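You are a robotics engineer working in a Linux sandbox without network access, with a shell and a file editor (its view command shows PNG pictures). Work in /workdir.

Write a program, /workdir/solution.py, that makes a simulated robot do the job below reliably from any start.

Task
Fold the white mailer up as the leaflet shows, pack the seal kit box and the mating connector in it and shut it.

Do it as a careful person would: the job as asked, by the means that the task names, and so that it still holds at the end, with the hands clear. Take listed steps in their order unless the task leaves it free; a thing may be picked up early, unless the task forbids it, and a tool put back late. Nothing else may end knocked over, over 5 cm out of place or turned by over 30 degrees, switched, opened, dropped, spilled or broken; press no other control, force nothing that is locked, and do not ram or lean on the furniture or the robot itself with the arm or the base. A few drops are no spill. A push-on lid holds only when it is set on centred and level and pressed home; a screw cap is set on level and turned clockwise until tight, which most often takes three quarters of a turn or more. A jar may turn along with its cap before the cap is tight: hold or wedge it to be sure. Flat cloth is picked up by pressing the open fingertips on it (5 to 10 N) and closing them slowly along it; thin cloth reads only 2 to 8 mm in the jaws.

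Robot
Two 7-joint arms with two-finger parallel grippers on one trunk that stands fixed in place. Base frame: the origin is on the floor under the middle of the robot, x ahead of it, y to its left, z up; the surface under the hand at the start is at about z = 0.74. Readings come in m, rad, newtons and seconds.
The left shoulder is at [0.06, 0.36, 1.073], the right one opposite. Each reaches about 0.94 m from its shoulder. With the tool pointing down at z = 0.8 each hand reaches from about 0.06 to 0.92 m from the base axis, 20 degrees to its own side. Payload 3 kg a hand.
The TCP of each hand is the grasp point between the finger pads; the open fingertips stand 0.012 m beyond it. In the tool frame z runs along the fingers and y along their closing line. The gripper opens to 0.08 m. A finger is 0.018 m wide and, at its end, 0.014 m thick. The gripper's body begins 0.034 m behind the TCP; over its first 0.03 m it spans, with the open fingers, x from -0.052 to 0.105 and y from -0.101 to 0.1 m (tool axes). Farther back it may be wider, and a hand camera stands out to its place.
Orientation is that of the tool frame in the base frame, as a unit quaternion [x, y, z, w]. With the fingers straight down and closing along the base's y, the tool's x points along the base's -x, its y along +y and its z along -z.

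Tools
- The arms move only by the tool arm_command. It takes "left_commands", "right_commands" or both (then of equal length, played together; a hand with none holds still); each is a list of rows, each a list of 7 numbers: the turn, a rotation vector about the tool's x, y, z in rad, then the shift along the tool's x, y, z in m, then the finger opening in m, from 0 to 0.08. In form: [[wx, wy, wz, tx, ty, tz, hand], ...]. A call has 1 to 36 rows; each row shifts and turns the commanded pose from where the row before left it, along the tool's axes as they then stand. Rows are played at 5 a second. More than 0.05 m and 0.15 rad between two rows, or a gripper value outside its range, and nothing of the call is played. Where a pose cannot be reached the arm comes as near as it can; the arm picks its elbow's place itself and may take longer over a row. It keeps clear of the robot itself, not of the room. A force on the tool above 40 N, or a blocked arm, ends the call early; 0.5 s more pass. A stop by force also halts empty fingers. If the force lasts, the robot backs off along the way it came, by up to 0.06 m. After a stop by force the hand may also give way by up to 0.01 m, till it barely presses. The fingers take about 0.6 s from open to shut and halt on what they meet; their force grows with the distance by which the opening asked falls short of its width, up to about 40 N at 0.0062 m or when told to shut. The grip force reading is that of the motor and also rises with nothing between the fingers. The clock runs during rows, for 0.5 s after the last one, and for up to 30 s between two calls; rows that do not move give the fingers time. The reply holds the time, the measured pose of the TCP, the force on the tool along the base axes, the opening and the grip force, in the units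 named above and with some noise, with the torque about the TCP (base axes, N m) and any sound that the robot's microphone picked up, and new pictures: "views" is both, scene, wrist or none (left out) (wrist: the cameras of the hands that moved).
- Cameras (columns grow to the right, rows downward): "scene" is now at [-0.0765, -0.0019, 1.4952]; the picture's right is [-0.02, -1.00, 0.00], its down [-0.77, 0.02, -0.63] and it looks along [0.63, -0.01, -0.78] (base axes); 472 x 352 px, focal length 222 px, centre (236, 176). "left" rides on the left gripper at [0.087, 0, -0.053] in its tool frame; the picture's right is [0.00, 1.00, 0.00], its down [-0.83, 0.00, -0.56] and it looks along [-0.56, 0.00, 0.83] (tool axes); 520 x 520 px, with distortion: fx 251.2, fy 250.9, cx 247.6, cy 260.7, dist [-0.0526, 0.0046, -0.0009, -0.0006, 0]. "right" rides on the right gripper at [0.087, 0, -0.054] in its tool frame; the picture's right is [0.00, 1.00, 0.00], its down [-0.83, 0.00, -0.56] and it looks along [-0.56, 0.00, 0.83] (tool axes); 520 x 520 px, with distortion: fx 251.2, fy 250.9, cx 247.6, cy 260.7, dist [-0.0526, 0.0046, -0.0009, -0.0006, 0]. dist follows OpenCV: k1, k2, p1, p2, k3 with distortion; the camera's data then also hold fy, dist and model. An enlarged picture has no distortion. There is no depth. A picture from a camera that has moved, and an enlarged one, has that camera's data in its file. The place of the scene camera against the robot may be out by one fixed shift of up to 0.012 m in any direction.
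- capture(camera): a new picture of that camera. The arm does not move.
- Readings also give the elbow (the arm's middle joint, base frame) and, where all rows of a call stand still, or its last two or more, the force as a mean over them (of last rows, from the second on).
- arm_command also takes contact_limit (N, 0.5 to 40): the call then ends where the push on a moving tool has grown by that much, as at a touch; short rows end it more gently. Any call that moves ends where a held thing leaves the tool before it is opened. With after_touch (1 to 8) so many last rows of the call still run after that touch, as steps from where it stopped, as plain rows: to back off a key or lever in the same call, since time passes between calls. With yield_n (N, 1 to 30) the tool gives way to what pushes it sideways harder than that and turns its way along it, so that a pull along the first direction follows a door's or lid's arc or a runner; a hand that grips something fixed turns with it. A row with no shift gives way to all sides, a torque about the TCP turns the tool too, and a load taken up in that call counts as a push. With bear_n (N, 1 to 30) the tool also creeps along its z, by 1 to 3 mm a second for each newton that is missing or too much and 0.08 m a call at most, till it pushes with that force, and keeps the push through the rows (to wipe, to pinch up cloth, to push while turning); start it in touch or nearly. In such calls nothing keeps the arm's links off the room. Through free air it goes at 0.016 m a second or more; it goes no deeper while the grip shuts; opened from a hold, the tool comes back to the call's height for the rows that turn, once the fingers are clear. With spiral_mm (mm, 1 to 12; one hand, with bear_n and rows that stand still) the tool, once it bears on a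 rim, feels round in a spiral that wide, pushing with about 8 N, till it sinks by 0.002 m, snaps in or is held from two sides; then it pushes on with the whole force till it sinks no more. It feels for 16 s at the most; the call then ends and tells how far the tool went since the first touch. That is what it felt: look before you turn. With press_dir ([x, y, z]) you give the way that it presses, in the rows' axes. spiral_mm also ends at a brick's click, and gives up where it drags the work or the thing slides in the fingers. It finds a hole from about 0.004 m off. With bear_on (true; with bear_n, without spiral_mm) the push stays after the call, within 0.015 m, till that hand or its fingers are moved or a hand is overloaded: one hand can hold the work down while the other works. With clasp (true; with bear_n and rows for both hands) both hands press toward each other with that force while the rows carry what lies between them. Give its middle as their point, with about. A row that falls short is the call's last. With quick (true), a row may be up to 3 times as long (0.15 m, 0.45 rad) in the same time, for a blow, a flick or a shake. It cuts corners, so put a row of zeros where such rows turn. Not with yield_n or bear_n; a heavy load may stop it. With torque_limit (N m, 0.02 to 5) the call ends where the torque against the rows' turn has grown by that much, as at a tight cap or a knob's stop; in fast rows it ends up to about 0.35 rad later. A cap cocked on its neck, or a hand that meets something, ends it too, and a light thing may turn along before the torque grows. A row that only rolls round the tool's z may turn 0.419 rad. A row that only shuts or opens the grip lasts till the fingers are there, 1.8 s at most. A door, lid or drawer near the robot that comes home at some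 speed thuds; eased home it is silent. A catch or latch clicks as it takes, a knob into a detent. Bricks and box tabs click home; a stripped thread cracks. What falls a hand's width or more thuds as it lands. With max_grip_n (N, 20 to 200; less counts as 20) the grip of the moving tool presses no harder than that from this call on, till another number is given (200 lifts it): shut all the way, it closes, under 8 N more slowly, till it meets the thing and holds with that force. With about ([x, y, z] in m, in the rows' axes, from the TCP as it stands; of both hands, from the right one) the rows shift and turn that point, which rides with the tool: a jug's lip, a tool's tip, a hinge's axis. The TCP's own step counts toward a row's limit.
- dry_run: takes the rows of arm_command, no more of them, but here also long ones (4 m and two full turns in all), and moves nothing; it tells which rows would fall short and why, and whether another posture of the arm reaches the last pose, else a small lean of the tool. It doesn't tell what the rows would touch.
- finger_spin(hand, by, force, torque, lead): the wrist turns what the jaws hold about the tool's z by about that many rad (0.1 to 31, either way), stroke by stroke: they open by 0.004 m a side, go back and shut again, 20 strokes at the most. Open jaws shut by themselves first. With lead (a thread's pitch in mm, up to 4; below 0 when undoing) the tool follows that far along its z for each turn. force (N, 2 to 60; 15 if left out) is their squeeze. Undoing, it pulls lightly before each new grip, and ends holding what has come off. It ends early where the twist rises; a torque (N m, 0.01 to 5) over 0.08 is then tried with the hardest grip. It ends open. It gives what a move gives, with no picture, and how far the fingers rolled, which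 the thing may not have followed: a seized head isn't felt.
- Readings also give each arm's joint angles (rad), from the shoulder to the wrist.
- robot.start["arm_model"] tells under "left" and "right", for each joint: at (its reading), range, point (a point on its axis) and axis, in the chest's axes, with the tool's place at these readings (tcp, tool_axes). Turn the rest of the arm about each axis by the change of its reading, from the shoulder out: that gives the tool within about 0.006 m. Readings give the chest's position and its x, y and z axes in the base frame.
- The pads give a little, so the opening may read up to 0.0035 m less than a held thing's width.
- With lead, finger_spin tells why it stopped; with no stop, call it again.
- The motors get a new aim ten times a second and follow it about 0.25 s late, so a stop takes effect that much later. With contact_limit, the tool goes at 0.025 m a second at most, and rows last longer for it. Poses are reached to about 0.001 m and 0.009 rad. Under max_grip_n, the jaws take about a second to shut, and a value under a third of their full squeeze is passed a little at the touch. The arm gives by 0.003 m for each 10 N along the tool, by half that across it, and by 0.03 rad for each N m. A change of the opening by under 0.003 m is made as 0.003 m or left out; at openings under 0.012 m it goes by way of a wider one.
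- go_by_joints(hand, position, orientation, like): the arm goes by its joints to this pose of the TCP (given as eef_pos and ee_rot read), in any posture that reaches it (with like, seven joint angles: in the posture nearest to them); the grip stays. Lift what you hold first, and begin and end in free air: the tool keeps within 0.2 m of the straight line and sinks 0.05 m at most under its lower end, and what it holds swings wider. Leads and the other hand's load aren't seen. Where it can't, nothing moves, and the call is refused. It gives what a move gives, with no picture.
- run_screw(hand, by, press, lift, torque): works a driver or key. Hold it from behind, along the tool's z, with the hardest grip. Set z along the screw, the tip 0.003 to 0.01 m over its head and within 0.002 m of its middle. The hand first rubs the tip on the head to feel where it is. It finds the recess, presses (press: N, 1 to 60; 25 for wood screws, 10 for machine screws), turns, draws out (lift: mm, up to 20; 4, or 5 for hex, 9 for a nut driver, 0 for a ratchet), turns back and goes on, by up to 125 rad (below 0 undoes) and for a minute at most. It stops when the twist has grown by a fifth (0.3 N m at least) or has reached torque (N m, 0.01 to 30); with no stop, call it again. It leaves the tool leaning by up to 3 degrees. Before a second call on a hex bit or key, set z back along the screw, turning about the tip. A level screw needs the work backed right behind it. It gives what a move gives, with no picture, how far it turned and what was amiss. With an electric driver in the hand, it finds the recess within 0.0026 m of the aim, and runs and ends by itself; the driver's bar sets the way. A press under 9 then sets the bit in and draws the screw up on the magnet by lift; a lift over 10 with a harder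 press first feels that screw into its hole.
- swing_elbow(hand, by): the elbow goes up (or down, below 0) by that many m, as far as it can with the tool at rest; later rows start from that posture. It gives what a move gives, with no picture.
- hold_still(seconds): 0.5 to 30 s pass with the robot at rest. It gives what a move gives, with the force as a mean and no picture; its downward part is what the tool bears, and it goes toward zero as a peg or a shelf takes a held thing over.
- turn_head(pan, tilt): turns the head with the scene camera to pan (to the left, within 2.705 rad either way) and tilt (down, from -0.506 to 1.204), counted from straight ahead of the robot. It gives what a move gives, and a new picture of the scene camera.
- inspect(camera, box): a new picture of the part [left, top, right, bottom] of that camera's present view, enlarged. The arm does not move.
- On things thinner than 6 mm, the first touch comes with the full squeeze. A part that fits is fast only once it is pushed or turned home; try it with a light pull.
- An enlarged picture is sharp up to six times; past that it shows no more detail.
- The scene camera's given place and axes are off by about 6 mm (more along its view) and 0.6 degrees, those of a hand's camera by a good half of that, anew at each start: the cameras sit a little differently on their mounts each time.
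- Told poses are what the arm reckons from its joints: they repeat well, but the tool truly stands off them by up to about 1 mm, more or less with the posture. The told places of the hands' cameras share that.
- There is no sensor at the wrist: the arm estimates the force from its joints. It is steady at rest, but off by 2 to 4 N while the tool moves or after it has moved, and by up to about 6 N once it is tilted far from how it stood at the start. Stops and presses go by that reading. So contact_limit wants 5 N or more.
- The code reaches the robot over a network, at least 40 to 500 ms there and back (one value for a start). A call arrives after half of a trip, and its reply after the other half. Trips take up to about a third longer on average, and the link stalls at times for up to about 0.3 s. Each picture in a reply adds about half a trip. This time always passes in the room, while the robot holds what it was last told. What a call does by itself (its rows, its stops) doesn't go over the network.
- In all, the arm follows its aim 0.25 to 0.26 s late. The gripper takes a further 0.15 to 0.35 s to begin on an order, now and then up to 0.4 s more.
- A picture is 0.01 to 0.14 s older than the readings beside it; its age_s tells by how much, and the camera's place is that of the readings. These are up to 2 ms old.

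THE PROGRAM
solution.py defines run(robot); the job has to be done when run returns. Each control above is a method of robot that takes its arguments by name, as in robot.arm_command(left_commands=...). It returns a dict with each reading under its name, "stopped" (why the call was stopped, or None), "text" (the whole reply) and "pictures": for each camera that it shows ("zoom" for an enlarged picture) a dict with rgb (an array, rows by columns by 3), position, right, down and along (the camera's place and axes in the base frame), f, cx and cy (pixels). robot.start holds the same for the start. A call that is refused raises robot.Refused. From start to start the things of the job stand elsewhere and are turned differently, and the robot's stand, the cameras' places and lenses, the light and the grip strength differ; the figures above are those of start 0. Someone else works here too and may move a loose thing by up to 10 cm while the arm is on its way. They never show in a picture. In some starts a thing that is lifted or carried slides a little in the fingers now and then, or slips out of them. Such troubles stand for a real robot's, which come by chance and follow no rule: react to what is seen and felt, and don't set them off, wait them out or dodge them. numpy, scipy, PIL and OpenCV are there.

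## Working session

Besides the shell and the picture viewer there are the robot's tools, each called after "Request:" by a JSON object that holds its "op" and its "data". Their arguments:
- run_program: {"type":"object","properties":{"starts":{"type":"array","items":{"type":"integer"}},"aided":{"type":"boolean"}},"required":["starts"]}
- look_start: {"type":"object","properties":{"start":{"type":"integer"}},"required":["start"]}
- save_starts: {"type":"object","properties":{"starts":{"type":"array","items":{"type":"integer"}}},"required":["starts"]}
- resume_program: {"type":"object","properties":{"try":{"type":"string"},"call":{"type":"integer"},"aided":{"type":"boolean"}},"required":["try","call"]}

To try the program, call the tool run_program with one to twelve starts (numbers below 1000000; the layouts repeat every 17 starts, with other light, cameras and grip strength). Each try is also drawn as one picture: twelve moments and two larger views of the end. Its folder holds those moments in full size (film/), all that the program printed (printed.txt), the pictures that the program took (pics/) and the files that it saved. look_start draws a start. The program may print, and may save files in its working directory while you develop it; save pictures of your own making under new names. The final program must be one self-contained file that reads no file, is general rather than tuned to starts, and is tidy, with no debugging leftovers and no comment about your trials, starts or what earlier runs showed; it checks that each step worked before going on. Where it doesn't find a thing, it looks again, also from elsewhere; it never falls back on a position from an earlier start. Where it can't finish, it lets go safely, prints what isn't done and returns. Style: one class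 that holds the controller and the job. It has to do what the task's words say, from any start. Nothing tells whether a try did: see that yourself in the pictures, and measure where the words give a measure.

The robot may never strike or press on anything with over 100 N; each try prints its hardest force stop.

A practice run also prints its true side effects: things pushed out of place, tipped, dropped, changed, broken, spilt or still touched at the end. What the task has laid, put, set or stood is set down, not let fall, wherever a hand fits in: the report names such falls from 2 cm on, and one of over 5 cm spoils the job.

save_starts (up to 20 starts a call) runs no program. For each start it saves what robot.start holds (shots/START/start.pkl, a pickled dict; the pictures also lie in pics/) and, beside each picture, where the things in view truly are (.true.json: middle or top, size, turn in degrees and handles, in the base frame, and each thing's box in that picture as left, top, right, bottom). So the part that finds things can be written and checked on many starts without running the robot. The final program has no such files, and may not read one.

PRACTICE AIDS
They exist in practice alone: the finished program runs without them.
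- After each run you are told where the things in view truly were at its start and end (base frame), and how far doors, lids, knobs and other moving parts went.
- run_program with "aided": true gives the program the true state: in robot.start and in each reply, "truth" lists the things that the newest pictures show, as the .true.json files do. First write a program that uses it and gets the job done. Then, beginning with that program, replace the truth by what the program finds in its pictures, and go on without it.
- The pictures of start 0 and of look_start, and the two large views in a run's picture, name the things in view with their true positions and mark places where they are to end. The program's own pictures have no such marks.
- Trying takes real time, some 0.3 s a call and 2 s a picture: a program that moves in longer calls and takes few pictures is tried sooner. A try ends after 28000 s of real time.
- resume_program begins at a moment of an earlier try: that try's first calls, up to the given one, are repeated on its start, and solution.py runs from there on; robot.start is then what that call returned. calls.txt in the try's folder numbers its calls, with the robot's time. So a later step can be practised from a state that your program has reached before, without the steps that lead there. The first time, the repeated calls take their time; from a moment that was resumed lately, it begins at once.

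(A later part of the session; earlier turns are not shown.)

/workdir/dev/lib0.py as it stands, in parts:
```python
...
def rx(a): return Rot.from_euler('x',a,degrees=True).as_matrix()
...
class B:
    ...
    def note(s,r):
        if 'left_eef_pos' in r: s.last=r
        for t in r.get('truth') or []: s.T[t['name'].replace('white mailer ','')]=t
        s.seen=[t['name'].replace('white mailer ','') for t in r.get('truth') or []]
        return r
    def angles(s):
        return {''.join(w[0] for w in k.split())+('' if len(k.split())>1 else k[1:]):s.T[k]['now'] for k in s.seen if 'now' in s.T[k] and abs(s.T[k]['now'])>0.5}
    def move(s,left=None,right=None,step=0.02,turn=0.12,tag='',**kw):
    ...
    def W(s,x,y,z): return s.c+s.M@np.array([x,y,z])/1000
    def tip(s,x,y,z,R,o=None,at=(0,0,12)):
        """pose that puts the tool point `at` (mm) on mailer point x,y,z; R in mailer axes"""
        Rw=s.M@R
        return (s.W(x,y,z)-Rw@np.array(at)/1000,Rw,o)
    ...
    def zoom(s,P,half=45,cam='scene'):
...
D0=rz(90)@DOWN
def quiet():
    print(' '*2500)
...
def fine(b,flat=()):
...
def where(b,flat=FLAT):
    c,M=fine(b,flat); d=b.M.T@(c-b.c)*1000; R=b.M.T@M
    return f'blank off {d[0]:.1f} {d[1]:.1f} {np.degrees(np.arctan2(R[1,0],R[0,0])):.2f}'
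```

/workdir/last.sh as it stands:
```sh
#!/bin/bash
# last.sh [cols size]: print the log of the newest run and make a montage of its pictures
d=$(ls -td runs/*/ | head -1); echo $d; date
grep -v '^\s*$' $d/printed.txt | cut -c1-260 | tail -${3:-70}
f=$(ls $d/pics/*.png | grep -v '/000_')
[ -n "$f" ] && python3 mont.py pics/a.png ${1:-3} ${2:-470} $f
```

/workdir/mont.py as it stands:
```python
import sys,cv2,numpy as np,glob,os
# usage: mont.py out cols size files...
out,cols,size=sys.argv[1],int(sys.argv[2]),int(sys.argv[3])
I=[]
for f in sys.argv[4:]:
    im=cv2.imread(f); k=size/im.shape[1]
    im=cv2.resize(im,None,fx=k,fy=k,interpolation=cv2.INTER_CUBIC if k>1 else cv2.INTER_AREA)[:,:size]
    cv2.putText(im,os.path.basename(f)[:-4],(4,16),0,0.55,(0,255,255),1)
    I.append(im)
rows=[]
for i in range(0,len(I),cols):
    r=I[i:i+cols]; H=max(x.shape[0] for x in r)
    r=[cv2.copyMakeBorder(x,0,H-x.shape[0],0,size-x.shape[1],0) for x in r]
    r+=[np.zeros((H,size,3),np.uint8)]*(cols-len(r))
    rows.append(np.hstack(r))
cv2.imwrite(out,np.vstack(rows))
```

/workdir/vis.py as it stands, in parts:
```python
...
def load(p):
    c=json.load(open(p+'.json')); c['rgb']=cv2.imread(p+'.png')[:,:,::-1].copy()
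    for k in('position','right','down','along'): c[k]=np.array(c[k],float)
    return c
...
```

Request:
{"op": "resume_program", "data": {"try": "011_start12", "call": 52, "aided": true}}

```text
start 12: the program ran to its end; ended at 128 s after 31 calls; force stops 0; side effects: spares box is still touched; spares box front is still touched; picture: runs/014_start12/film.png
truly, at the start (base frame, m): white mailer middle [0.43, -0.058, 0.741], turned -157.0 degrees; seal kit box middle [0.468, 0.414, 0.749], turned -141.0 degrees; white mailer inside top [0.432, -0.062, 0.743], turned -157.0 degrees; mating connector middle [0.389, -0.343, 0.75], turned 89.0 degrees; white mailer left lid wing middle [0.591, -0.176, 0.741], turned to 0.0 degrees (shut 90.0, open 0.0); white mailer tuck flap middle [0.53, -0.29, 0.741], turned to -0.0 degrees (shut 90.0, open 0.0); white mailer lid middle [0.498, -0.216, 0.741], turned to -0.0 degrees (shut 90.0, open 0.0); white mailer left front ear middle [0.497, 0.063, 0.741], turned to -0.0 degrees (shut 90.0, open 0.0); white mailer left back ear middle [0.564, -0.094, 0.741], turned to 0.0 degrees (shut 90.0, open 0.0); white mailer left inner wall middle [0.607, 0.018, 0.741], turned to 0.0 degrees (shut 90.0, open 0.0); white mailer back wall middle [0.465, -0.138, 0.741], turned to -0.0 degrees (shut 90.0, open 0.0); white mailer left wall top middle [0.575, 0.004, 0.741], turned to 0.0 degrees (shut 90.0, open 0.0); white mailer right lid wing middle [0.406, -0.256, 0.741], turned to 0.0 degrees (shut 90.0, open 0.0); white mailer left outer wall middle [0.542, -0.011, 0.741], turned to -0.0 degrees (shut 90.0, open 0.0); white mailer front wall middle [0.396, 0.021, 0.741], turned to 0.0 degrees (shut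 90.0, open 0.0); white mailer right back ear middle [0.364, -0.18, 0.741], turned to 0.0 degrees (shut 90.0, open 0.0)
truly, at the end (base frame, m): white mailer middle [0.439, -0.078, 0.741], turned -162.0 degrees; seal kit box middle [0.468, 0.414, 0.749], turned -141.0 degrees; white mailer inside top [0.441, -0.081, 0.743], turned -162.0 degrees; mating connector middle [0.389, -0.343, 0.75], turned 89.0 degrees; white mailer front wall middle [0.421, -0.02, 0.773], turned to 78.7 degrees (shut 90.0, open 0.0); white mailer back wall middle [0.466, -0.16, 0.741], turned to 0.0 degrees (shut 90.0, open 0.0); white mailer left front ear middle [0.525, 0.013, 0.772], turned to -1.0 degrees (shut 90.0, open 0.0); white mailer right outer wall middle [0.324, -0.115, 0.742], turned to 0.0 degrees (shut 90.0, open 0.0); white mailer right front ear middle [0.317, -0.053, 0.772], turned to -1.0 degrees (shut 90.0, open 0.0); white mailer right back ear middle [0.362, -0.192, 0.742], turned to 0.1 degrees (shut 90.0, open 0.0); white mailer left outer wall middle [0.555, -0.041, 0.742], turned to 0.0 degrees (shut 90.0, open 0.0); white mailer right wall top middle [0.29, -0.126, 0.742], turned to -0.0 degrees (shut 90.0, open 0.0); white mailer left back ear middle [0.569, -0.125, 0.742], turned to 0.0 degrees (shut 90.0, open 0.0); white mailer lid middle [0.492, -0.241, 0.741], turned to -0.0 degrees (shut 90.0, open 0.0); white mailer left wall top middle [0.589, -0.03, 0.742], turned to 0.0 degrees (shut 90.0, open 0.0); white mailer right inner wall middle [0.257, -0.136, 0.742], turned to -0.0 degrees (shut 90.0, open 0.0)
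truly, parts that move: white mailer left lid wing turns from 90 (shut) to 0 (open) degrees: 0 at the start, 0 to 0 on the way, 0 at the end; white mailer tuck flap turns from 90 (shut) to 0 (open) degrees: -0 at the start, -0 to -0 on the way, -0 at the end; white mailer lid turns from 90 (shut) to 0 (open) degrees: -0 at the start, -0 to -0 on the way, -0 at the end; white mailer left front ear turns from 90 (shut) to 0 (open) degrees: -0 at the start, -8.3 to -0 on the way, -1 at the end; white mailer left back ear turns from 90 (shut) to 0 (open) degrees: 0 at the start, 0 to 0 on the way, 0 at the end; white mailer left inner wall turns from 90 (shut) to 0 (open) degrees: 0 at the start, 0 to 0 on the way, -0 at the end; white mailer back wall turns from 90 (shut) to 0 (open) degrees: -0 at the start, -0 to 1.5 on the way, 0 at the end; white mailer left wall top turns from 90 (shut) to 0 (open) degrees: 0 at the start, 0 to 0 on the way, 0 at the end
```

```bash
cd /workdir; ./last.sh
```

```text
runs/014_start12/
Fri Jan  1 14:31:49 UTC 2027
[60.7] off l: p=[ -30.4 -132.5   35.9] e=[-0.4  1.5  0.9] er=0.1 F=[0.4 2.9 2.1] {'fw': 17.0} 
[63.2] hold r: p=[16.3 11.1  9.3] e=[ 1.3 -0.9  5.3] er=0.3 F=[ 0.6 -1.8 11.7] {'fw': 17.0} 
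[65.5] off l: p=[ -30.4 -126.     8. ] e=[-0.3  1.4  1.1] er=0.2 F=[0.5 0.  1.1] {'fw': 17.0} 
   zoom {'fw': 17.0} [0.435, -0.068, 0.741] -159.0 0
[68.2] in l: p=[ -30.7 -112.3   13.7] e=[-0.7  1.1  0.8] er=0.4 F=[ 2.  -0.6  0.9] {'fw': 25.0} 
[70.6] to60 l: p=[-30.5 -87.6  40.7] e=[-0.5  1.1  0. ] er=0.4 F=[-1.8 -0.9 -2.5] r: p=[16.1 10.8  9.4] e=[ 1.1 -1.2  5.4] er=0.3 F=[-1.  -1.3 12.8] {'fw': 56.9} 
blank off 0.5 3.0 -0.89
[71.7]   back45 l: p=[-30.1 -97.9  32.6] e=[-0.   1.2  0.5] er=0.5 F=[ 0.2  1.9 -0.1] {'fw': 45.0} 
[72.8]   back30 l: p=[ -30.2 -105.9   21.6] e=[-0.2  1.2  0.5] er=0.6 F=[ 1.4 -1.2  1.1] {'fw': 33.3} 
[74.3]   back20 l: p=[ -30.2 -109.6   13.2] e=[-0.2  1.1  0.5] er=0.5 F=[0.2 2.2 2.6] {'fw': 26.3} 
{'fw': 26.3}
[82.1] to90 l: p=[-30.2 -61.6  49.5] e=[-0.2  1.2  1.1] er=0.5 F=[-1.6 -3.1  0.3] r: p=[16.1 10.7  9.3] e=[ 1.1 -1.3  5.3] er=0.3 F=[-1.2 -0.4 12.7] {'fw': 78.1} 
blank off -0.5 10.7 -3.57
[83.2]   back75 l: p=[-30.5 -74.8  46.8] e=[-0.5  1.4  0.6] er=0.5 F=[-0.9 -0.3  0.5] {'fw': 64.3} 
[84.3]   back60 l: p=[-30.4 -87.4  41.6] e=[-0.3  1.2  0.9] er=0.5 F=[0.9 2.4 1.3] {'fw': 51.6} 
[86.2]   back30 l: p=[ -30.1 -106.    22.1] e=[-0.1  1.1  1. ] er=0.5 F=[-0.4  1.   0.7] {'fw': 37.9} 
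{'fw': 37.9}
[94.4] to110 l: p=[-30.5 -44.2  46.9] e=[-0.5  0.7  1.2] er=0.5 F=[-0.7 -3.5  0.5] r: p=[16.1 10.7  9.3] e=[ 1.1 -1.3  5.3] er=0.3 F=[-1.5 -1.2 12.8] {'fw': 97.2} 
blank off -0.5 10.7 -3.57
[95.5]   back95 l: p=[-30.1 -57.1  48.5] e=[0.  1.2 0.2] er=0.5 F=[-0.6  0.8 -0.4] {'fw': 83.4} 
[96.6]   back80 l: p=[-30.3 -70.3  47.9] e=[-0.2  1.5  0.6] er=0.6 F=[-0.6 -0.7  0.5] {'fw': 69.2} 
[98.5]   back50 l: p=[-30.4 -94.1  35.6] e=[-0.4  1.8  0.4] er=0.5 F=[0.5 3.1 1.1] {'fw': 48.9} 
{'fw': 48.9}
[106.7] to130 l: p=[-29.7 -27.5  39.9] e=[0.3 1.5 2.7] er=0.6 F=[ 0.3 -1.5  4.7] r: p=[16.2 10.8  9.3] e=[ 1.2 -1.2  5.3] er=0.3 F=[-1.4 -1.3 12.7] {'fw': 118.4} 
blank off -0.5 10.7 -3.57
[107.8]   back115 l: p=[-30.2 -39.3  44.8] e=[-0.1  1.4  0.7] er=0.5 F=[-0.5  0.9 -2.2] {'fw': 103.8} 
[108.9]   back100 l: p=[-29.9 -52.5  48.4] e=[0.2 1.3 0.6] er=0.6 F=[2.  1.8 0. ] {'fw': 88.3} 
[110.8]   back70 l: p=[-30.5 -78.9  45.2] e=[-0.4  1.6  0.5] er=0.5 F=[0.4 1.5 1.7] {'fw': 61.0} 
{'fw': 61.0}
[119.0] to150 l: p=[-29.4 -15.5  27.7] e=[0.6 1.5 4. ] er=0.7 F=[ 2.  -1.   7.8] r: p=[16.3 10.7  9.3] e=[ 1.3 -1.4  5.3] er=0.3 F=[-1.4 -1.1 12.8] {'fw': 139.1, 'lfe': -8.3, 'rfe': -8.3} 
blank off -0.5 10.7 -3.57
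[120.1]   back135 l: p=[-30.2 -23.8  34.9] e=[-0.1  1.8  0.7] er=0.5 F=[-0.5  1.   1.6] {'fw': 125.3, 'lfe': -1.0, 'rfe': -1.0} 
[121.2]   back120 l: p=[-30.2 -35.3  42.2] e=[-0.2  1.3  0. ] er=0.5 F=[-0.1  0.9 -0.9] {'fw': 109.0, 'lfe': -1.0, 'rfe': -1.0} 
[123.1]   back90 l: p=[-30.8 -61.4  48.8] e=[-0.7  1.4  0.4] er=0.5 F=[-0.7  1.6  0.3] {'fw': 78.7, 'lfe': -1.0, 'rfe': -1.0} 
{'fw': 78.7, 'lfe': -1.0, 'rfe': -1.0}
   zoom {'fw': 78.7, 'lfe': -1.0, 'rfe': -1.0} [0.439, -0.078, 0.741] -162.0 0
```

```bash
cd /workdir; tail -2 runs/014_start12/calls.txt; cat > dev/e6.py <<'EOF'
def run(robot):
    b=B(robot)
    b.c,b.M=fine(b)
    b.op['left']=0
    b.cmd['right'][0][2]-=0.0053
    RH=rx(-47)@D0
    RP=rx(35)@D0
    at=(-9,0,12); X=-30
    def arc(a,r=52,R=RP):
        t=np.radians(a); return b.tip(X,-54-r*np.cos(t)-1.5*np.sin(t),1.5+r*np.sin(t)-1.5*np.cos(t),R,0,at)
    def back(a0,lo):
        b.move(left=[arc(a) for a in np.arange(a0,lo-1,-10)]+[arc(lo)]*2,step=0.02,tag=f'  back{lo}')
        b.note(robot.hold_still(seconds=3)); print(b.angles())
    back(80,45)
    b.move(right=[b.tip(15,3,16,RH),b.tip(15,42,16,RH),b.tip(15,42,3,RH),b.tip(15,42,3,RH)],step=0.01,tag='hold')
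    for top,wait in ((140,0),(140,10),(160,0),(172,0),(172,10)):
        b.move(left=[arc(a) for a in np.arange(50,top+1,10)]+[arc(top)]*3,right=[(None,None)],step=0.01,tag=f'to{top}')
        if wait: b.note(robot.hold_still(seconds=wait)); print(b.angles(),b.M.T@b.last['left_ft_force'])
        back(top,50)
    b.note(robot.hold_still(seconds=15)); print(b.angles(),where(b,()))
    b.zoom(b.W(0,0,30),55)
    quiet()
EOF
cat dev/lib0.py dev/e6.py > solution.py
```

```text
82 127.8 s hold_still
83 128.0 s inspect
```

Request:
{"op": "resume_program", "data": {"try": "014_start12", "call": 83, "aided": true}}

```text
start 12: the program ran to its end; ended at 226 s after 22 calls; force stops 3, the hardest at 48 N; side effects: spares box is still touched; picture: runs/015_start12/film.png
truly, at the start (base frame, m): white mailer middle [0.43, -0.058, 0.741], turned -157.0 degrees; seal kit box middle [0.468, 0.414, 0.749], turned -141.0 degrees; white mailer inside top [0.432, -0.062, 0.743], turned -157.0 degrees; mating connector middle [0.389, -0.343, 0.75], turned 89.0 degrees; white mailer left lid wing middle [0.591, -0.176, 0.741], turned to 0.0 degrees (shut 90.0, open 0.0); white mailer tuck flap middle [0.53, -0.29, 0.741], turned to -0.0 degrees (shut 90.0, open 0.0); white mailer lid middle [0.498, -0.216, 0.741], turned to -0.0 degrees (shut 90.0, open 0.0); white mailer left front ear middle [0.497, 0.063, 0.741], turned to -0.0 degrees (shut 90.0, open 0.0); white mailer left back ear middle [0.564, -0.094, 0.741], turned to 0.0 degrees (shut 90.0, open 0.0); white mailer left inner wall middle [0.607, 0.018, 0.741], turned to 0.0 degrees (shut 90.0, open 0.0); white mailer back wall middle [0.465, -0.138, 0.741], turned to -0.0 degrees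 (shut 90.0, open 0.0); white mailer left wall top middle [0.575, 0.004, 0.741], turned to 0.0 degrees (shut 90.0, open 0.0); white mailer right lid wing middle [0.406, -0.256, 0.741], turned to 0.0 degrees (shut 90.0, open 0.0); white mailer left outer wall middle [0.542, -0.011, 0.741], turned to -0.0 degrees (shut 90.0, open 0.0); white mailer front wall middle [0.396, 0.021, 0.741], turned to 0.0 degrees (shut 90.0, open 0.0); white mailer right back ear middle [0.364, -0.18, 0.741], turned to 0.0 degrees (shut 90.0, open 0.0)
truly, at the end (base frame, m): white mailer middle [0.449, -0.099, 0.741], turned -165.0 degrees; seal kit box middle [0.468, 0.414, 0.749], turned -141.0 degrees; white mailer inside top [0.45, -0.103, 0.743], turned -165.0 degrees; mating connector middle [0.389, -0.343, 0.75], turned 89.0 degrees; white mailer back wall middle [0.472, -0.183, 0.741], turned to -0.0 degrees (shut 90.0, open 0.0); white mailer front wall middle [0.434, -0.045, 0.774], turned to 86.3 degrees (shut 90.0, open 0.0); white mailer left front ear middle [0.535, -0.01, 0.772], turned to -18.5 degrees (shut 90.0, open 0.0); white mailer right back ear middle [0.367, -0.211, 0.742], turned to 0.1 degrees (shut 90.0, open 0.0); white mailer right outer wall middle [0.332, -0.132, 0.741], turned to -0.0 degrees (shut 90.0, open 0.0); white mailer right front ear middle [0.328, -0.067, 0.772], turned to -18.5 degrees (shut 90.0, open 0.0); white mailer left back ear middle [0.576, -0.152, 0.742], turned to 0.1 degrees (shut 90.0, open 0.0); white mailer left outer wall middle [0.565, -0.067, 0.741], turned to -0.0 degrees (shut 90.0, open 0.0); white mailer right wall top middle [0.297, -0.141, 0.742], turned to 0.0 degrees (shut 90.0, open 0.0); white mailer lid middle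 [0.494, -0.265, 0.741], turned to 0.0 degrees (shut 90.0, open 0.0); white mailer right lid wing middle [0.397, -0.292, 0.742], turned to 0.0 degrees (shut 90.0, open 0.0); white mailer left wall top middle [0.6, -0.058, 0.742], turned to 0.0 degrees (shut 90.0, open 0.0)
truly, parts that move: white mailer left lid wing turns from 90 (shut) to 0 (open) degrees: 0 at the start, 0 to 0 on the way, 0 at the end; white mailer tuck flap turns from 90 (shut) to 0 (open) degrees: -0 at the start, -0 to -0 on the way, -0 at the end; white mailer lid turns from 90 (shut) to 0 (open) degrees: -0 at the start, -0.1 to -0 on the way, 0 at the end; white mailer left front ear turns from 90 (shut) to 0 (open) degrees: -0 at the start, -33.9 to -0 on the way, -18.5 at the end; white mailer left back ear turns from 90 (shut) to 0 (open) degrees: 0 at the start, 0 to 0.1 on the way, 0.1 at the end; white mailer left inner wall turns from 90 (shut) to 0 (open) degrees: 0 at the start, 0 to 0 on the way, -0 at the end; white mailer back wall turns from 90 (shut) to 0 (open) degrees: -0 at the start, -0 to 1.5 on the way, -0 at the end; white mailer left wall top turns from 90 (shut) to 0 (open) degrees: 0 at the start, 0 to 0 on the way, 0 at the end
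```

```bash
cd /workdir; ./last.sh
```

```text
runs/015_start12/
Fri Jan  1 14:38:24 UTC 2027
[130.0]   back45 l: p=[-29.2 -99.   32.5] e=[0.7 0.2 0.4] er=0.3 F=[-0.4  2.   0.9] {'fw': 72.4, 'lfe': -1.0, 'rfe': -1.0} 
{'fw': 72.4, 'lfe': -1.0, 'rfe': -1.0}
[136.2] hold r: p=[15.1 42.5  9.4] e=[0.2 0.5 6.4] er=0.2 F=[-1.1 -1.9 14.6] {'fw': 72.4, 'lfe': -1.0, 'rfe': -1.0} 
[139.5] to140 l: p=[-29.9 -23.2  32.3] e=[ 0.1 -0.7  1.4] er=0.3 F=[ 1.8 -2.8  4.7] r: p=[15.2 42.4  9.4] e=[0.2 0.4 6.4] er=0.2 F=[-1.1 -1.9 14.7] {'fw': 138.7, 'lfe': -7.6, 'rfe': -7.6} 
[142.6]   back50 l: p=[-29.3 -95.3  36. ] e=[0.7 0.6 0.8] er=0.3 F=[-0.2  2.3  0.4] {'fw': 76.6, 'lfe': -0.9, 'rfe': -0.9} 
{'fw': 76.6, 'lfe': -0.9, 'rfe': -0.9}
[149.6] to140 l: p=[-29.9 -23.5  32. ] e=[ 0.1 -1.1  1.1] er=0.3 F=[ 1.1 -4.   4.9] r: p=[15.2 42.5  9.4] e=[0.2 0.5 6.4] er=0.2 F=[-1.2 -1.9 14.6] {'fw': 138.4, 'lfe': -6.9, 'rfe': -6.9} 
{'fw': 138.5, 'lfe': -7.4, 'rfe': -7.4} [ 1.0256 -3.6876  4.8   ]
[163.4]   back50 l: p=[-29.3 -95.5  36. ] e=[0.6 0.4 0.8] er=0.3 F=[0.5 0.8 0.7] {'fw': 82.1, 'lfe': -0.8, 'rfe': -0.8} 
{'fw': 82.1, 'lfe': -0.8, 'rfe': -0.8}
[170.8] to160 l: p=[-30.4 -14.3  25.2] e=[-0.4 -1.3  9.6] er=0.1 F=[ 3.5 -8.1 24.5] r: p=[15.5 42.3  9.4] e=[0.5 0.3 6.4] er=0.2 F=[-0.8 -1.6 14.6] {'fw': 149.1, 'lfe': -33.9, 'rfe': -33.9} 
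[174.3]   back50 l: p=[-29.5 -95.9  35.6] e=[0.5 0.  0.4] er=0.3 F=[ 0.2 -0.2  1.2] {'fw': 85.6, 'lfe': -18.4, 'rfe': -18.4} 
{'fw': 85.6, 'lfe': -18.4, 'rfe': -18.4}
[181.7] to172 l: p=[-30.8 -14.7  26. ] e=[-0.8 -4.7 20.9] er=0.5 F=[-1.6 -0.   5.8] r: p=[15.1 42.4  9.6] e=[0.1 0.4 6.6] er=0.2 F=[-1.2 -0.1  4. ] {'fw': 144.3, 'lfe': -24.3, 'rfe': -24.3} STOP stopped in row 14 (left hand): the force on the tool passed its l
      ['stopped in row 14 (left hand): the force on the tool passed its limit at 48 N (the readings are from after the stop); the commanded pose is now the measured one']
[183.2]   back50 l: p=[-31.4 -12.3  25.6] e=[-1.4 83.6 -9.6] er=0.5 F=[-0.9 -0.1  6.2] {'fw': 145.3, 'lfe': -27.4, 'rfe': -27.4} STOP stopped in row 3 (left hand): the force on the tool passed its limit at 44 N (the readings are from after the stop); the comma
      ['stopped in row 3 (left hand): the force on the tool passed its limit at 44 N (the readings are from after the stop); the commanded pose is now the measured one']
{'fw': 144.1, 'lfe': -25.0, 'rfe': -25.0}
[192.0] to172 l: p=[-30.7 -15.3  23.4] e=[-0.7 -5.4 18.3] er=0.6 F=[0.3 0.7 5.1] r: p=[15.6 42.7  9.7] e=[0.5 0.4 0.1] er=0.0 F=[-0.4 -0.8  0.1] {'fw': 143.8, 'lfe': -23.5, 'rfe': -23.5} STOP stopped in row 22 (left hand): the force on the tool passed its limi
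      ['stopped in row 22 (left hand): the force on the tool passed its limit at 45 N (the readings are from after the stop); the commanded pose is now the measured one']
{'fw': 144.3, 'lfe': -24.0, 'rfe': -24.0} [0.0875 0.602  5.9   ]
[206.4]   back50 l: p=[-29.7 -94.7  33.3] e=[ 0.3  1.2 -1.9] er=0.3 F=[-0.4  1.3  0.9] {'fw': 86.3, 'lfe': -18.5, 'rfe': -18.5} 
{'fw': 86.3, 'lfe': -18.5, 'rfe': -18.5}
{'fw': 86.3, 'lfe': -18.5, 'rfe': -18.5} blank off -2.4 23.4 -2.28
   zoom {'fw': 86.3, 'lfe': -18.5, 'rfe': -18.5} [0.449, -0.099, 0.741] -165.0 0
```

```bash
cd /workdir && ls && ls dev runs && cat dev/lib0.py && cat dev/e6.py && cat last.sh vis.py geo.py
```

```text
dev
geo.py
last.sh
mont.py
pics
runs
shots
solution.py
start0
t.py
vis.py
dev:
e1.py
e2.py
e3.py
e4.py
e5.py
e6.py
lib0.py

runs:
002_start0
003_start15
004_start15
005_start15
006_start15
007_start15
008_start15
009_start15
010_start12
011_start12
012_start12
013_start12
014_start12
015_start12
import numpy as np, cv2, pickle
from scipy.spatial.transform import Rotation as Rot, Slerp
np.set_printoptions(precision=4, suppress=True, linewidth=200)
def rz(a): return Rot.from_euler('z',a,degrees=True).as_matrix()
def ry(a): return Rot.from_euler('y',a,degrees=True).as_matrix()
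def rx(a): return Rot.from_euler('x',a,degrees=True).as_matrix()
DOWN=np.diag([-1.,1,-1])
class B:
    def __init__(s,robot):
        s.r=robot; s.last=robot.start; s.cmd={}; s.op={}; s.T={}
        s.sync(); s.note(robot.start); s.c=np.zeros(3); s.M=np.eye(3)
        for h in('left','right'): s.op[h]=min(0.08,max(0,s.last[h+'_opening']))
    def meas(s,h): return np.array(s.last[h+'_eef_pos']),Rot.from_quat(s.last[h+'_ee_rot']).as_matrix()
    def sync(s,hs=('left','right')):
        for h in hs: s.cmd[h]=s.meas(h)
    def note(s,r):
        if 'left_eef_pos' in r: s.last=r
        for t in r.get('truth') or []: s.T[t['name'].replace('white mailer ','')]=t
        s.seen=[t['name'].replace('white mailer ','') for t in r.get('truth') or []]
        return r
    def angles(s):
        return {''.join(w[0] for w in k.split())+('' if len(k.split())>1 else k[1:]):s.T[k]['now'] for k in s.seen if 'now' in s.T[k] and abs(s.T[k]['now'])>0.5}
    def move(s,left=None,right=None,step=0.02,turn=0.12,tag='',**kw):
        P={h:w for h,w in(('left',left),('right',right)) if w is not None}
        n=max(len(w) for w in P.values())
        rows={h:[] for h in P}
        for i in range(n):
            k=1; seg={}
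            for h,w in P.items():
                e=w[min(i,len(w)-1)]
                p0,R0=s.cmd[h]
                p=p0 if e[0] is None else np.array(e[0],float); R=R0 if e[1] is None else e[1]
                o=e[2] if len(e)>2 and e[2] is not None else s.op[h]
                rv=Rot.from_matrix(R0.T@R).as_rotvec()
                k=max(k,int(np.ceil(np.linalg.norm(p-p0)/step-1e-6)),int(np.ceil(np.linalg.norm(rv)/turn-1e-6)))
                seg[h]=(p0,R0,p,R,rv,o)
            for h,(p0,R0,p,R,rv,o) in seg.items():
                for j in range(k):
                    Rj=R0@Rot.from_rotvec(rv*j/k).as_matrix()
                    rows[h].append([*map(float,rv/k),*map(float,Rj.T@(p-p0)/k),float(o)])
                s.cmd[h]=(p,R); s.op[h]=o
        N=len(next(iter(rows.values())))
        views=kw.pop('views',None)
        for a in range(0,N,36):
            args={h+'_commands':rows[h][a:a+36] for h in rows}
            if views and a+36>=N: args['views']=views
            r=s.note(s.r.arm_command(**args,**kw))
            if r['stopped']: break
        s.report(tag,P,r)
        if r['stopped'] or kw.get('bear_n') or kw.get('yield_n'): s.sync(P)
        return r
    def report(s,tag,P,r):
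        out=f"[{r['time_s']:.1f}] {tag}"
        for h in P:
            p,R=s.meas(h)
            out+=f" {h[0]}: p={np.round(s.M.T@(p+R[:,2]*0.012-s.c)*1000,1)} e={np.round(s.M.T@(p-s.cmd[h][0])*1000,1)} er={np.degrees(np.linalg.norm(Rot.from_matrix(R.T@s.cmd[h][1]).as_rotvec())):.1f} F={np.round(s.M.T@r[h+'_ft_force'],1)}"
        print(out,s.angles(),'STOP '+str(r['stopped']) if r['stopped'] else '')
        known=('time_s','left_','right_','chest','head','left joints','right joints','stops so far')
        extra=[l for l in r['text'].split('\n') if not l.startswith(known)]
        if extra: print('     ',extra)
    def frame(s):
        m=s.T['white mailer']; return np.array([*m['centre'][:2],0.74]),rz(m['yaw'])
    def W(s,x,y,z): return s.c+s.M@np.array([x,y,z])/1000
    def tip(s,x,y,z,R,o=None,at=(0,0,12)):
        """pose that puts the tool point `at` (mm) on mailer point x,y,z; R in mailer axes"""
        Rw=s.M@R
        return (s.W(x,y,z)-Rw@np.array(at)/1000,Rw,o)
    def still(s,h,n=3,tag='still',**kw):
        return s.move(**{h:[(None,None)]*n},tag=tag,**kw)
    def zoom(s,P,half=45,cam='scene'):
        
        if not hasattr(s,'cam'):
            s.cam=s.r.start['pictures'].get('scene') or s.r.start['pictures'].get('zoom')
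            s.cam=dict(s.cam,f=222.,cx=236,cy=176)
        c=s.cam; d=np.array(P)-c['position']
        u=c['cx']+c['f']*(d@c['right'])/(d@c['along']); v=c['cy']+c['f']*(d@c['down'])/(d@c['along'])
        r=s.note(s.r.inspect(camera='scene',box=[int(u-half),int(v-half*.75),int(u+half),int(v+half*.75)]))
        print('   zoom',s.angles(),s.T['white mailer']['centre'],s.T['white mailer']['yaw'],s.T['white mailer']['tilt'])
# tool pointing down, camera towards mailer -y, closing along mailer x
D0=rz(90)@DOWN

def quiet():
    print(' '*2500)
def turn_to(b,h,p,R,via):
    b.move(**{h:[(p,via),(p,R)]},step=0.04,turn=0.14,tag='turn')
PIV={'back wall':(0,54),'front wall':(0,-54),'left outer wall':(-88.2,0),'right outer wall':(88.2,0)}
FLAT={'back wall':(0,86.6),'front wall':(0,-86.3),'left outer wall':(-121,0),'right outer wall':(121,0),'left inner wall':(-192,0),'right inner wall':(192,0),
 'lid':(0,171.6),'tuck flap':(0,252.8),'left wall top':(-156.9,0),'right wall top':(156.9,0),'left lid wing':(-101.2,171.4),'right lid wing':(101.2,171.4),'left back ear':(-109,85.2),'right back ear':(109,85.2)}
def fine(b,flat=()):
    A=[(0,0)];Q=[b.T['white mailer']['centre'][:2]]
    for k in b.seen:
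        if k in PIV: A.append(PIV[k]); Q.append(b.T[k]['pivot'][:2])
        if k in flat: A.append(FLAT[k]); Q.append(b.T[k]['centre'][:2])
    A=np.array(A)/1000;Q=np.array(Q); a=A-A.mean(0); q=Q-Q.mean(0)
    th=np.degrees(np.arctan2((a[:,0]*q[:,1]-a[:,1]*q[:,0]).sum(),(a*q).sum()))
    if len(A)<4: th=b.T['white mailer']['yaw']
    M=rz(th); c=Q.mean(0)-M[:2,:2]@A.mean(0)
    return np.array([*c,0.74]),M
def where(b,flat=FLAT):
    c,M=fine(b,flat); d=b.M.T@(c-b.c)*1000; R=b.M.T@M
    return f'blank off {d[0]:.1f} {d[1]:.1f} {np.degrees(np.arctan2(R[1,0],R[0,0])):.2f}'
def run(robot):
    b=B(robot)
    b.c,b.M=fine(b)
    b.op['left']=0
    b.cmd['right'][0][2]-=0.0053
    RH=rx(-47)@D0
    RP=rx(35)@D0
    at=(-9,0,12); X=-30
    def arc(a,r=52,R=RP):
        t=np.radians(a); return b.tip(X,-54-r*np.cos(t)-1.5*np.sin(t),1.5+r*np.sin(t)-1.5*np.cos(t),R,0,at)
    def back(a0,lo):
        b.move(left=[arc(a) for a in np.arange(a0,lo-1,-10)]+[arc(lo)]*2,step=0.02,tag=f'  back{lo}')
        b.note(robot.hold_still(seconds=3)); print(b.angles())
    back(80,45)
    b.move(right=[b.tip(15,3,16,RH),b.tip(15,42,16,RH),b.tip(15,42,3,RH),b.tip(15,42,3,RH)],step=0.01,tag='hold')
    for top,wait in ((140,0),(140,10),(160,0),(172,0),(172,10)):
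        b.move(left=[arc(a) for a in np.arange(50,top+1,10)]+[arc(top)]*3,right=[(None,None)],step=0.01,tag=f'to{top}')
        if wait: b.note(robot.hold_still(seconds=wait)); print(b.angles(),b.M.T@b.last['left_ft_force'])
        back(top,50)
    b.note(robot.hold_still(seconds=15)); print(b.angles(),where(b,()))
    b.zoom(b.W(0,0,30),55)
    quiet()
#!/bin/bash
# last.sh [cols size]: print the log of the newest run and make a montage of its pictures
d=$(ls -td runs/*/ | head -1); echo $d; date
grep -v '^\s*$' $d/printed.txt | cut -c1-260 | tail -${3:-70}
f=$(ls $d/pics/*.png | grep -v '/000_')
[ -n "$f" ] && python3 mont.py pics/a.png ${1:-3} ${2:-470} $f
import json,cv2,numpy as np
def load(p):
    c=json.load(open(p+'.json')); c['rgb']=cv2.imread(p+'.png')[:,:,::-1].copy()
    for k in('position','right','down','along'): c[k]=np.array(c[k],float)
    return c
def proj(c,P):
    d=np.asarray(P,float)-c['position']
    z=d@c['along']; x=d@c['right']/z; y=d@c['down']/z
    if c.get('dist') is not None:
        k1,k2,p1,p2,k3=c['dist']; r2=x*x+y*y; g=1+k1*r2+k2*r2**2+k3*r2**3
        x,y=x*g+2*p1*x*y+p2*(r2+2*x*x),y*g+p1*(r2+2*y*y)+2*p2*x*y
    return np.stack([c['cx']+c['f']*x,c['cy']+c.get('fy',c['f'])*y],-1)
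def rect(c,O,U,V,ur,vr,s):
    u=np.arange(ur[0],ur[1],1/s); v=np.arange(vr[1],vr[0],-1/s)
    P=np.array(O)+u[None,:,None]*np.array(U)/1000+v[:,None,None]*np.array(V)/1000
    q=proj(c,P).astype(np.float32)-0.5
    return cv2.remap(c['rgb'],q[...,0],q[...,1],cv2.INTER_CUBIC)
def grid(im,ur,vr,s,step):
    im=im.copy(); o=im.copy()
    for u in range(int(np.ceil(ur[0]/step))*step,int(ur[1]),step):
        x=int((u-ur[0])*s); cv2.line(o,(x,0),(x,im.shape[0]),(255,0,0),1); cv2.putText(im,str(u),(x+2,12),0,0.4,(255,255,0),1)
    for v in range(int(np.ceil(vr[0]/step))*step,int(vr[1]),step):
        y=int((vr[1]-v)*s); cv2.line(o,(0,y),(im.shape[1],y),(255,0,0),1); cv2.putText(im,str(v),(2,y-2),0,0.4,(255,255,0),1)
    return cv2.addWeighted(im,0.7,o,0.3,0)
import json,numpy as np,collections
acc=collections.defaultdict(lambda:collections.defaultdict(list))
for s in range(17):
    T={}
    for c in ['scene','left','right']:
        for t in json.load(open(f'shots/{s}/pics/000_{c}.true.json'))['things']:
            T[t['name']]=t
    m=T['white mailer']; a=np.radians(m['yaw']); c=np.array(m['centre'])
    R=np.array([[np.cos(a),-np.sin(a),0],[np.sin(a),np.cos(a),0],[0,0,1]])
    for k,t in T.items():
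        if 'mailer' not in k: continue
        for f in ['centre','pivot','top']:
            if f in t: acc[k][f].append(R.T@(np.array(t[f])-c))
        if 'handles' in t: acc[k]['h'].append(R.T@(np.array(t['handles'][0])-c))
        if 'axis' in t: acc[k]['axis'].append(R.T@np.array(t['axis'])/1000)
for k in sorted(acc):
    print(k,len(list(acc[k].values())[0]),{f:(np.round(np.mean(v,0)*1000,1).tolist(),round(float(np.std(v,0).max()*1000),1)) for f,v in acc[k].items()})
```

View /workdir/start0/pics/000_scene.png

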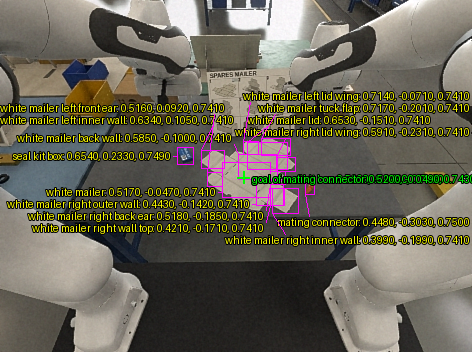

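```bash
cd /workdir && ls -t pics | head -30; ls runs/002_start0/pics; python3 - <<'E'
import json,pickle
t=json.load(open('shots/12/pics/000_scene.true.json'))
for x in t['things']:
    if any(k in x['name'] for k in ['inner wall','wall top','kit','connector']) or x['name']=='white mailer' or 'goal' in x['name'] or 'lid' in x['name'] : print(x)
print([k for k in t if k!='things'])
s=pickle.load(open('shots/12/start.pkl','rb'))
print(s.keys()); print(s['arm_model'])
E
```

```text
a.png
b.png
000_left.json
000_left.png
000_right.json
000_right.png
000_scene.json
000_scene.png
001_zoom.json
001_zoom.png
002_zoom.json
002_zoom.png
003_zoom.json
003_zoom.png
004_zoom.json
004_zoom.png
005_zoom.json
005_zoom.png
006_zoom.json
006_zoom.png
{'name': 'white mailer', 'centre': [0.43, -0.058, 0.741], 'size': [0.176, 0.108, 0.003], 'yaw': -157.0, 'tilt': 0, 'foot_top_z': [0.74, 0.743], 'box': [250, 161, 289, 201]}
{'name': 'seal kit box', 'centre': [0.468, 0.414, 0.749], 'size': [0.084, 0.048, 0.019], 'yaw': -141.0, 'tilt': 0, 'foot_top_z': [0.74, 0.759], 'box': [154, 154, 172, 173]}
{'name': 'mating connector', 'centre': [0.389, -0.343, 0.75], 'size': [0.02, 0.051, 0.021], 'yaw': 89.0, 'tilt': 0, 'foot_top_z': [0.74, 0.761], 'box': [337, 186, 344, 199]}
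{'name': 'white mailer left lid wing', 'centre': [0.591, -0.176, 0.741], 'handles': [[0.617, -0.176, 0.741]], 'moves': 'turns', 'axis': [0.4, -0.92, 0.0], 'pivot': [0.568, -0.184, 0.741], 'now': 0.0, 'shut_open': [90.0, 0.0], 'box': [287, 147, 306, 159]}
{'name': 'white mailer lid', 'centre': [0.498, -0.216, 0.741], 'moves': 'turns', 'axis': [-0.92, -0.4, 0.0], 'pivot': [0.478, -0.168, 0.741], 'now': -0.0, 'shut_open': [90.0, 0.0], 'box': [287, 154, 326, 187]}
{'name': 'white mailer left inner wall', 'centre': [0.607, 0.018, 0.741], 'handles': [[0.629, 0.027, 0.741]], 'moves': 'turns', 'axis': [0.4, -0.92, 0.0], 'pivot': [0.577, 0.005, 0.741], 'now': 0.0, 'shut_open': [90.0, 0.0], 'box': [242, 141, 266, 155]}
{'name': 'white mailer left wall top', 'centre': [0.575, 0.004, 0.741], 'moves': 'turns', 'axis': [0.4, -0.92, 0.0], 'pivot': [0.571, 0.002, 0.741], 'now': 0.0, 'shut_open': [90.0, 0.0]}
{'name': 'white mailer right lid wing', 'centre': [0.406, -0.256, 0.741], 'handles': [[0.388, -0.275, 0.741]], 'moves': 'turns', 'axis': [-0.4, 0.92, 0.0], 'pivot': [0.427, -0.245, 0.741], 'now': 0.0, 'shut_open': [90.0, 0.0], 'box': [304, 181, 327, 195]}
['time_s']
dict_keys(['stopped', 'text', 'time_s', 'left_eef_pos', 'left_ee_rot', 'left_ft_force', 'left_ft_torque', 'left_opening', 'left_grip_force', 'left_joint angles', 'left_elbow', 'right_eef_pos', 'right_ee_rot', 'right_ft_force', 'right_ft_torque', 'right_opening', 'right_grip_force', 'right_joint angles', 'right_elbow', 'chest position', 'chest axes', 'head pan, tilt', 'pictures', 'arm_model'])
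{'left': {'at': [0.18134, 0.03857, 0.08604, 2.2321, -0.00454, 0.87022, 0.26896], 'range': [[-2.86234, 2.86234], [-1.72788, 1.72788], [-2.86234, 2.86234], [0.10472, 3.03687], [-2.86234, 2.86234], [-0.57596, 3.12414], [-3.64774, 2.07694]], 'point': [[0.06, 0.36, 0.0], [0.06, 0.36, 0.0], [0.072, 0.3578, 0.3158], [0.1515, 0.336, 0.3126], [0.4859, 0.2438, 0.1284], [0.4859, 0.2438, 0.1284], [0.5708, 0.2203, 0.0214]], 'axis': [[0.0, 0.0, -1.0], [0.1803, 0.9836, 0.0], [-0.038, 0.007, -0.9993], [0.2642, 0.9645, -0.0033], [-0.7372, 0.2041, 0.6441], [0.267, 0.9637, 0.0001], [-0.0008, 0.0001, 1.0]], 'slides': [False, False, False, False, False, False, False], 'tcp': [0.5709, 0.2203, -0.0786], 'tool_axes': [[-1.0, 0.0013, -0.0008], [0.0013, 1.0, -0.0001], [0.0008, -0.0001, -1.0]]}, 'right': {'at': [0.12549, 0.06283, 0.08727, 2.11831, -0.00646, 0.96098, 0.2159], 'range': [[-2.86234, 2.86234], [-1.72788, 1.72788], [-2.86234, 2.86234], [0.10472, 3.03687], [-2.86234, 2.86234], [-0.57596, 3.12414], [-3.64774, 2.07694]], 'point': [[0.06, -0.36, 0.0], [0.06, -0.36, 0.0], [0.0797, -0.3575, 0.3154], [0.1602, -0.3401, 0.3102], [0.5138, -0.263, 0.1578], [0.5138, -0.263, 0.1578], [0.5998, -0.2441, 0.0508]], 'axis': [[0.0, 0.0, 1.0], [-0.1251, 0.9921, 0.0], [0.0623, 0.0079, 0.998], [-0.2109, 0.9775, 0.0055], [0.8005, 0.1759, -0.573], [-0.2145, 0.9767, 0.0001], [-0.0003, 0.0001, -1.0]], 'slides': [False, False, False, False, False, False, False], 'tcp': [0.5997, -0.2441, -0.0492], 'tool_axes': [[-1.0, -0.0004, 0.0003], [-0.0004, 1.0, 0.0001], [-0.0003, 0.0001, -1.0]]}}
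```

```bash
cd /workdir && python3 mont.py pics/a.png 3 500 runs/002_start0/pics/00[1-6]_zoom.png
```

```text
(no output)
```

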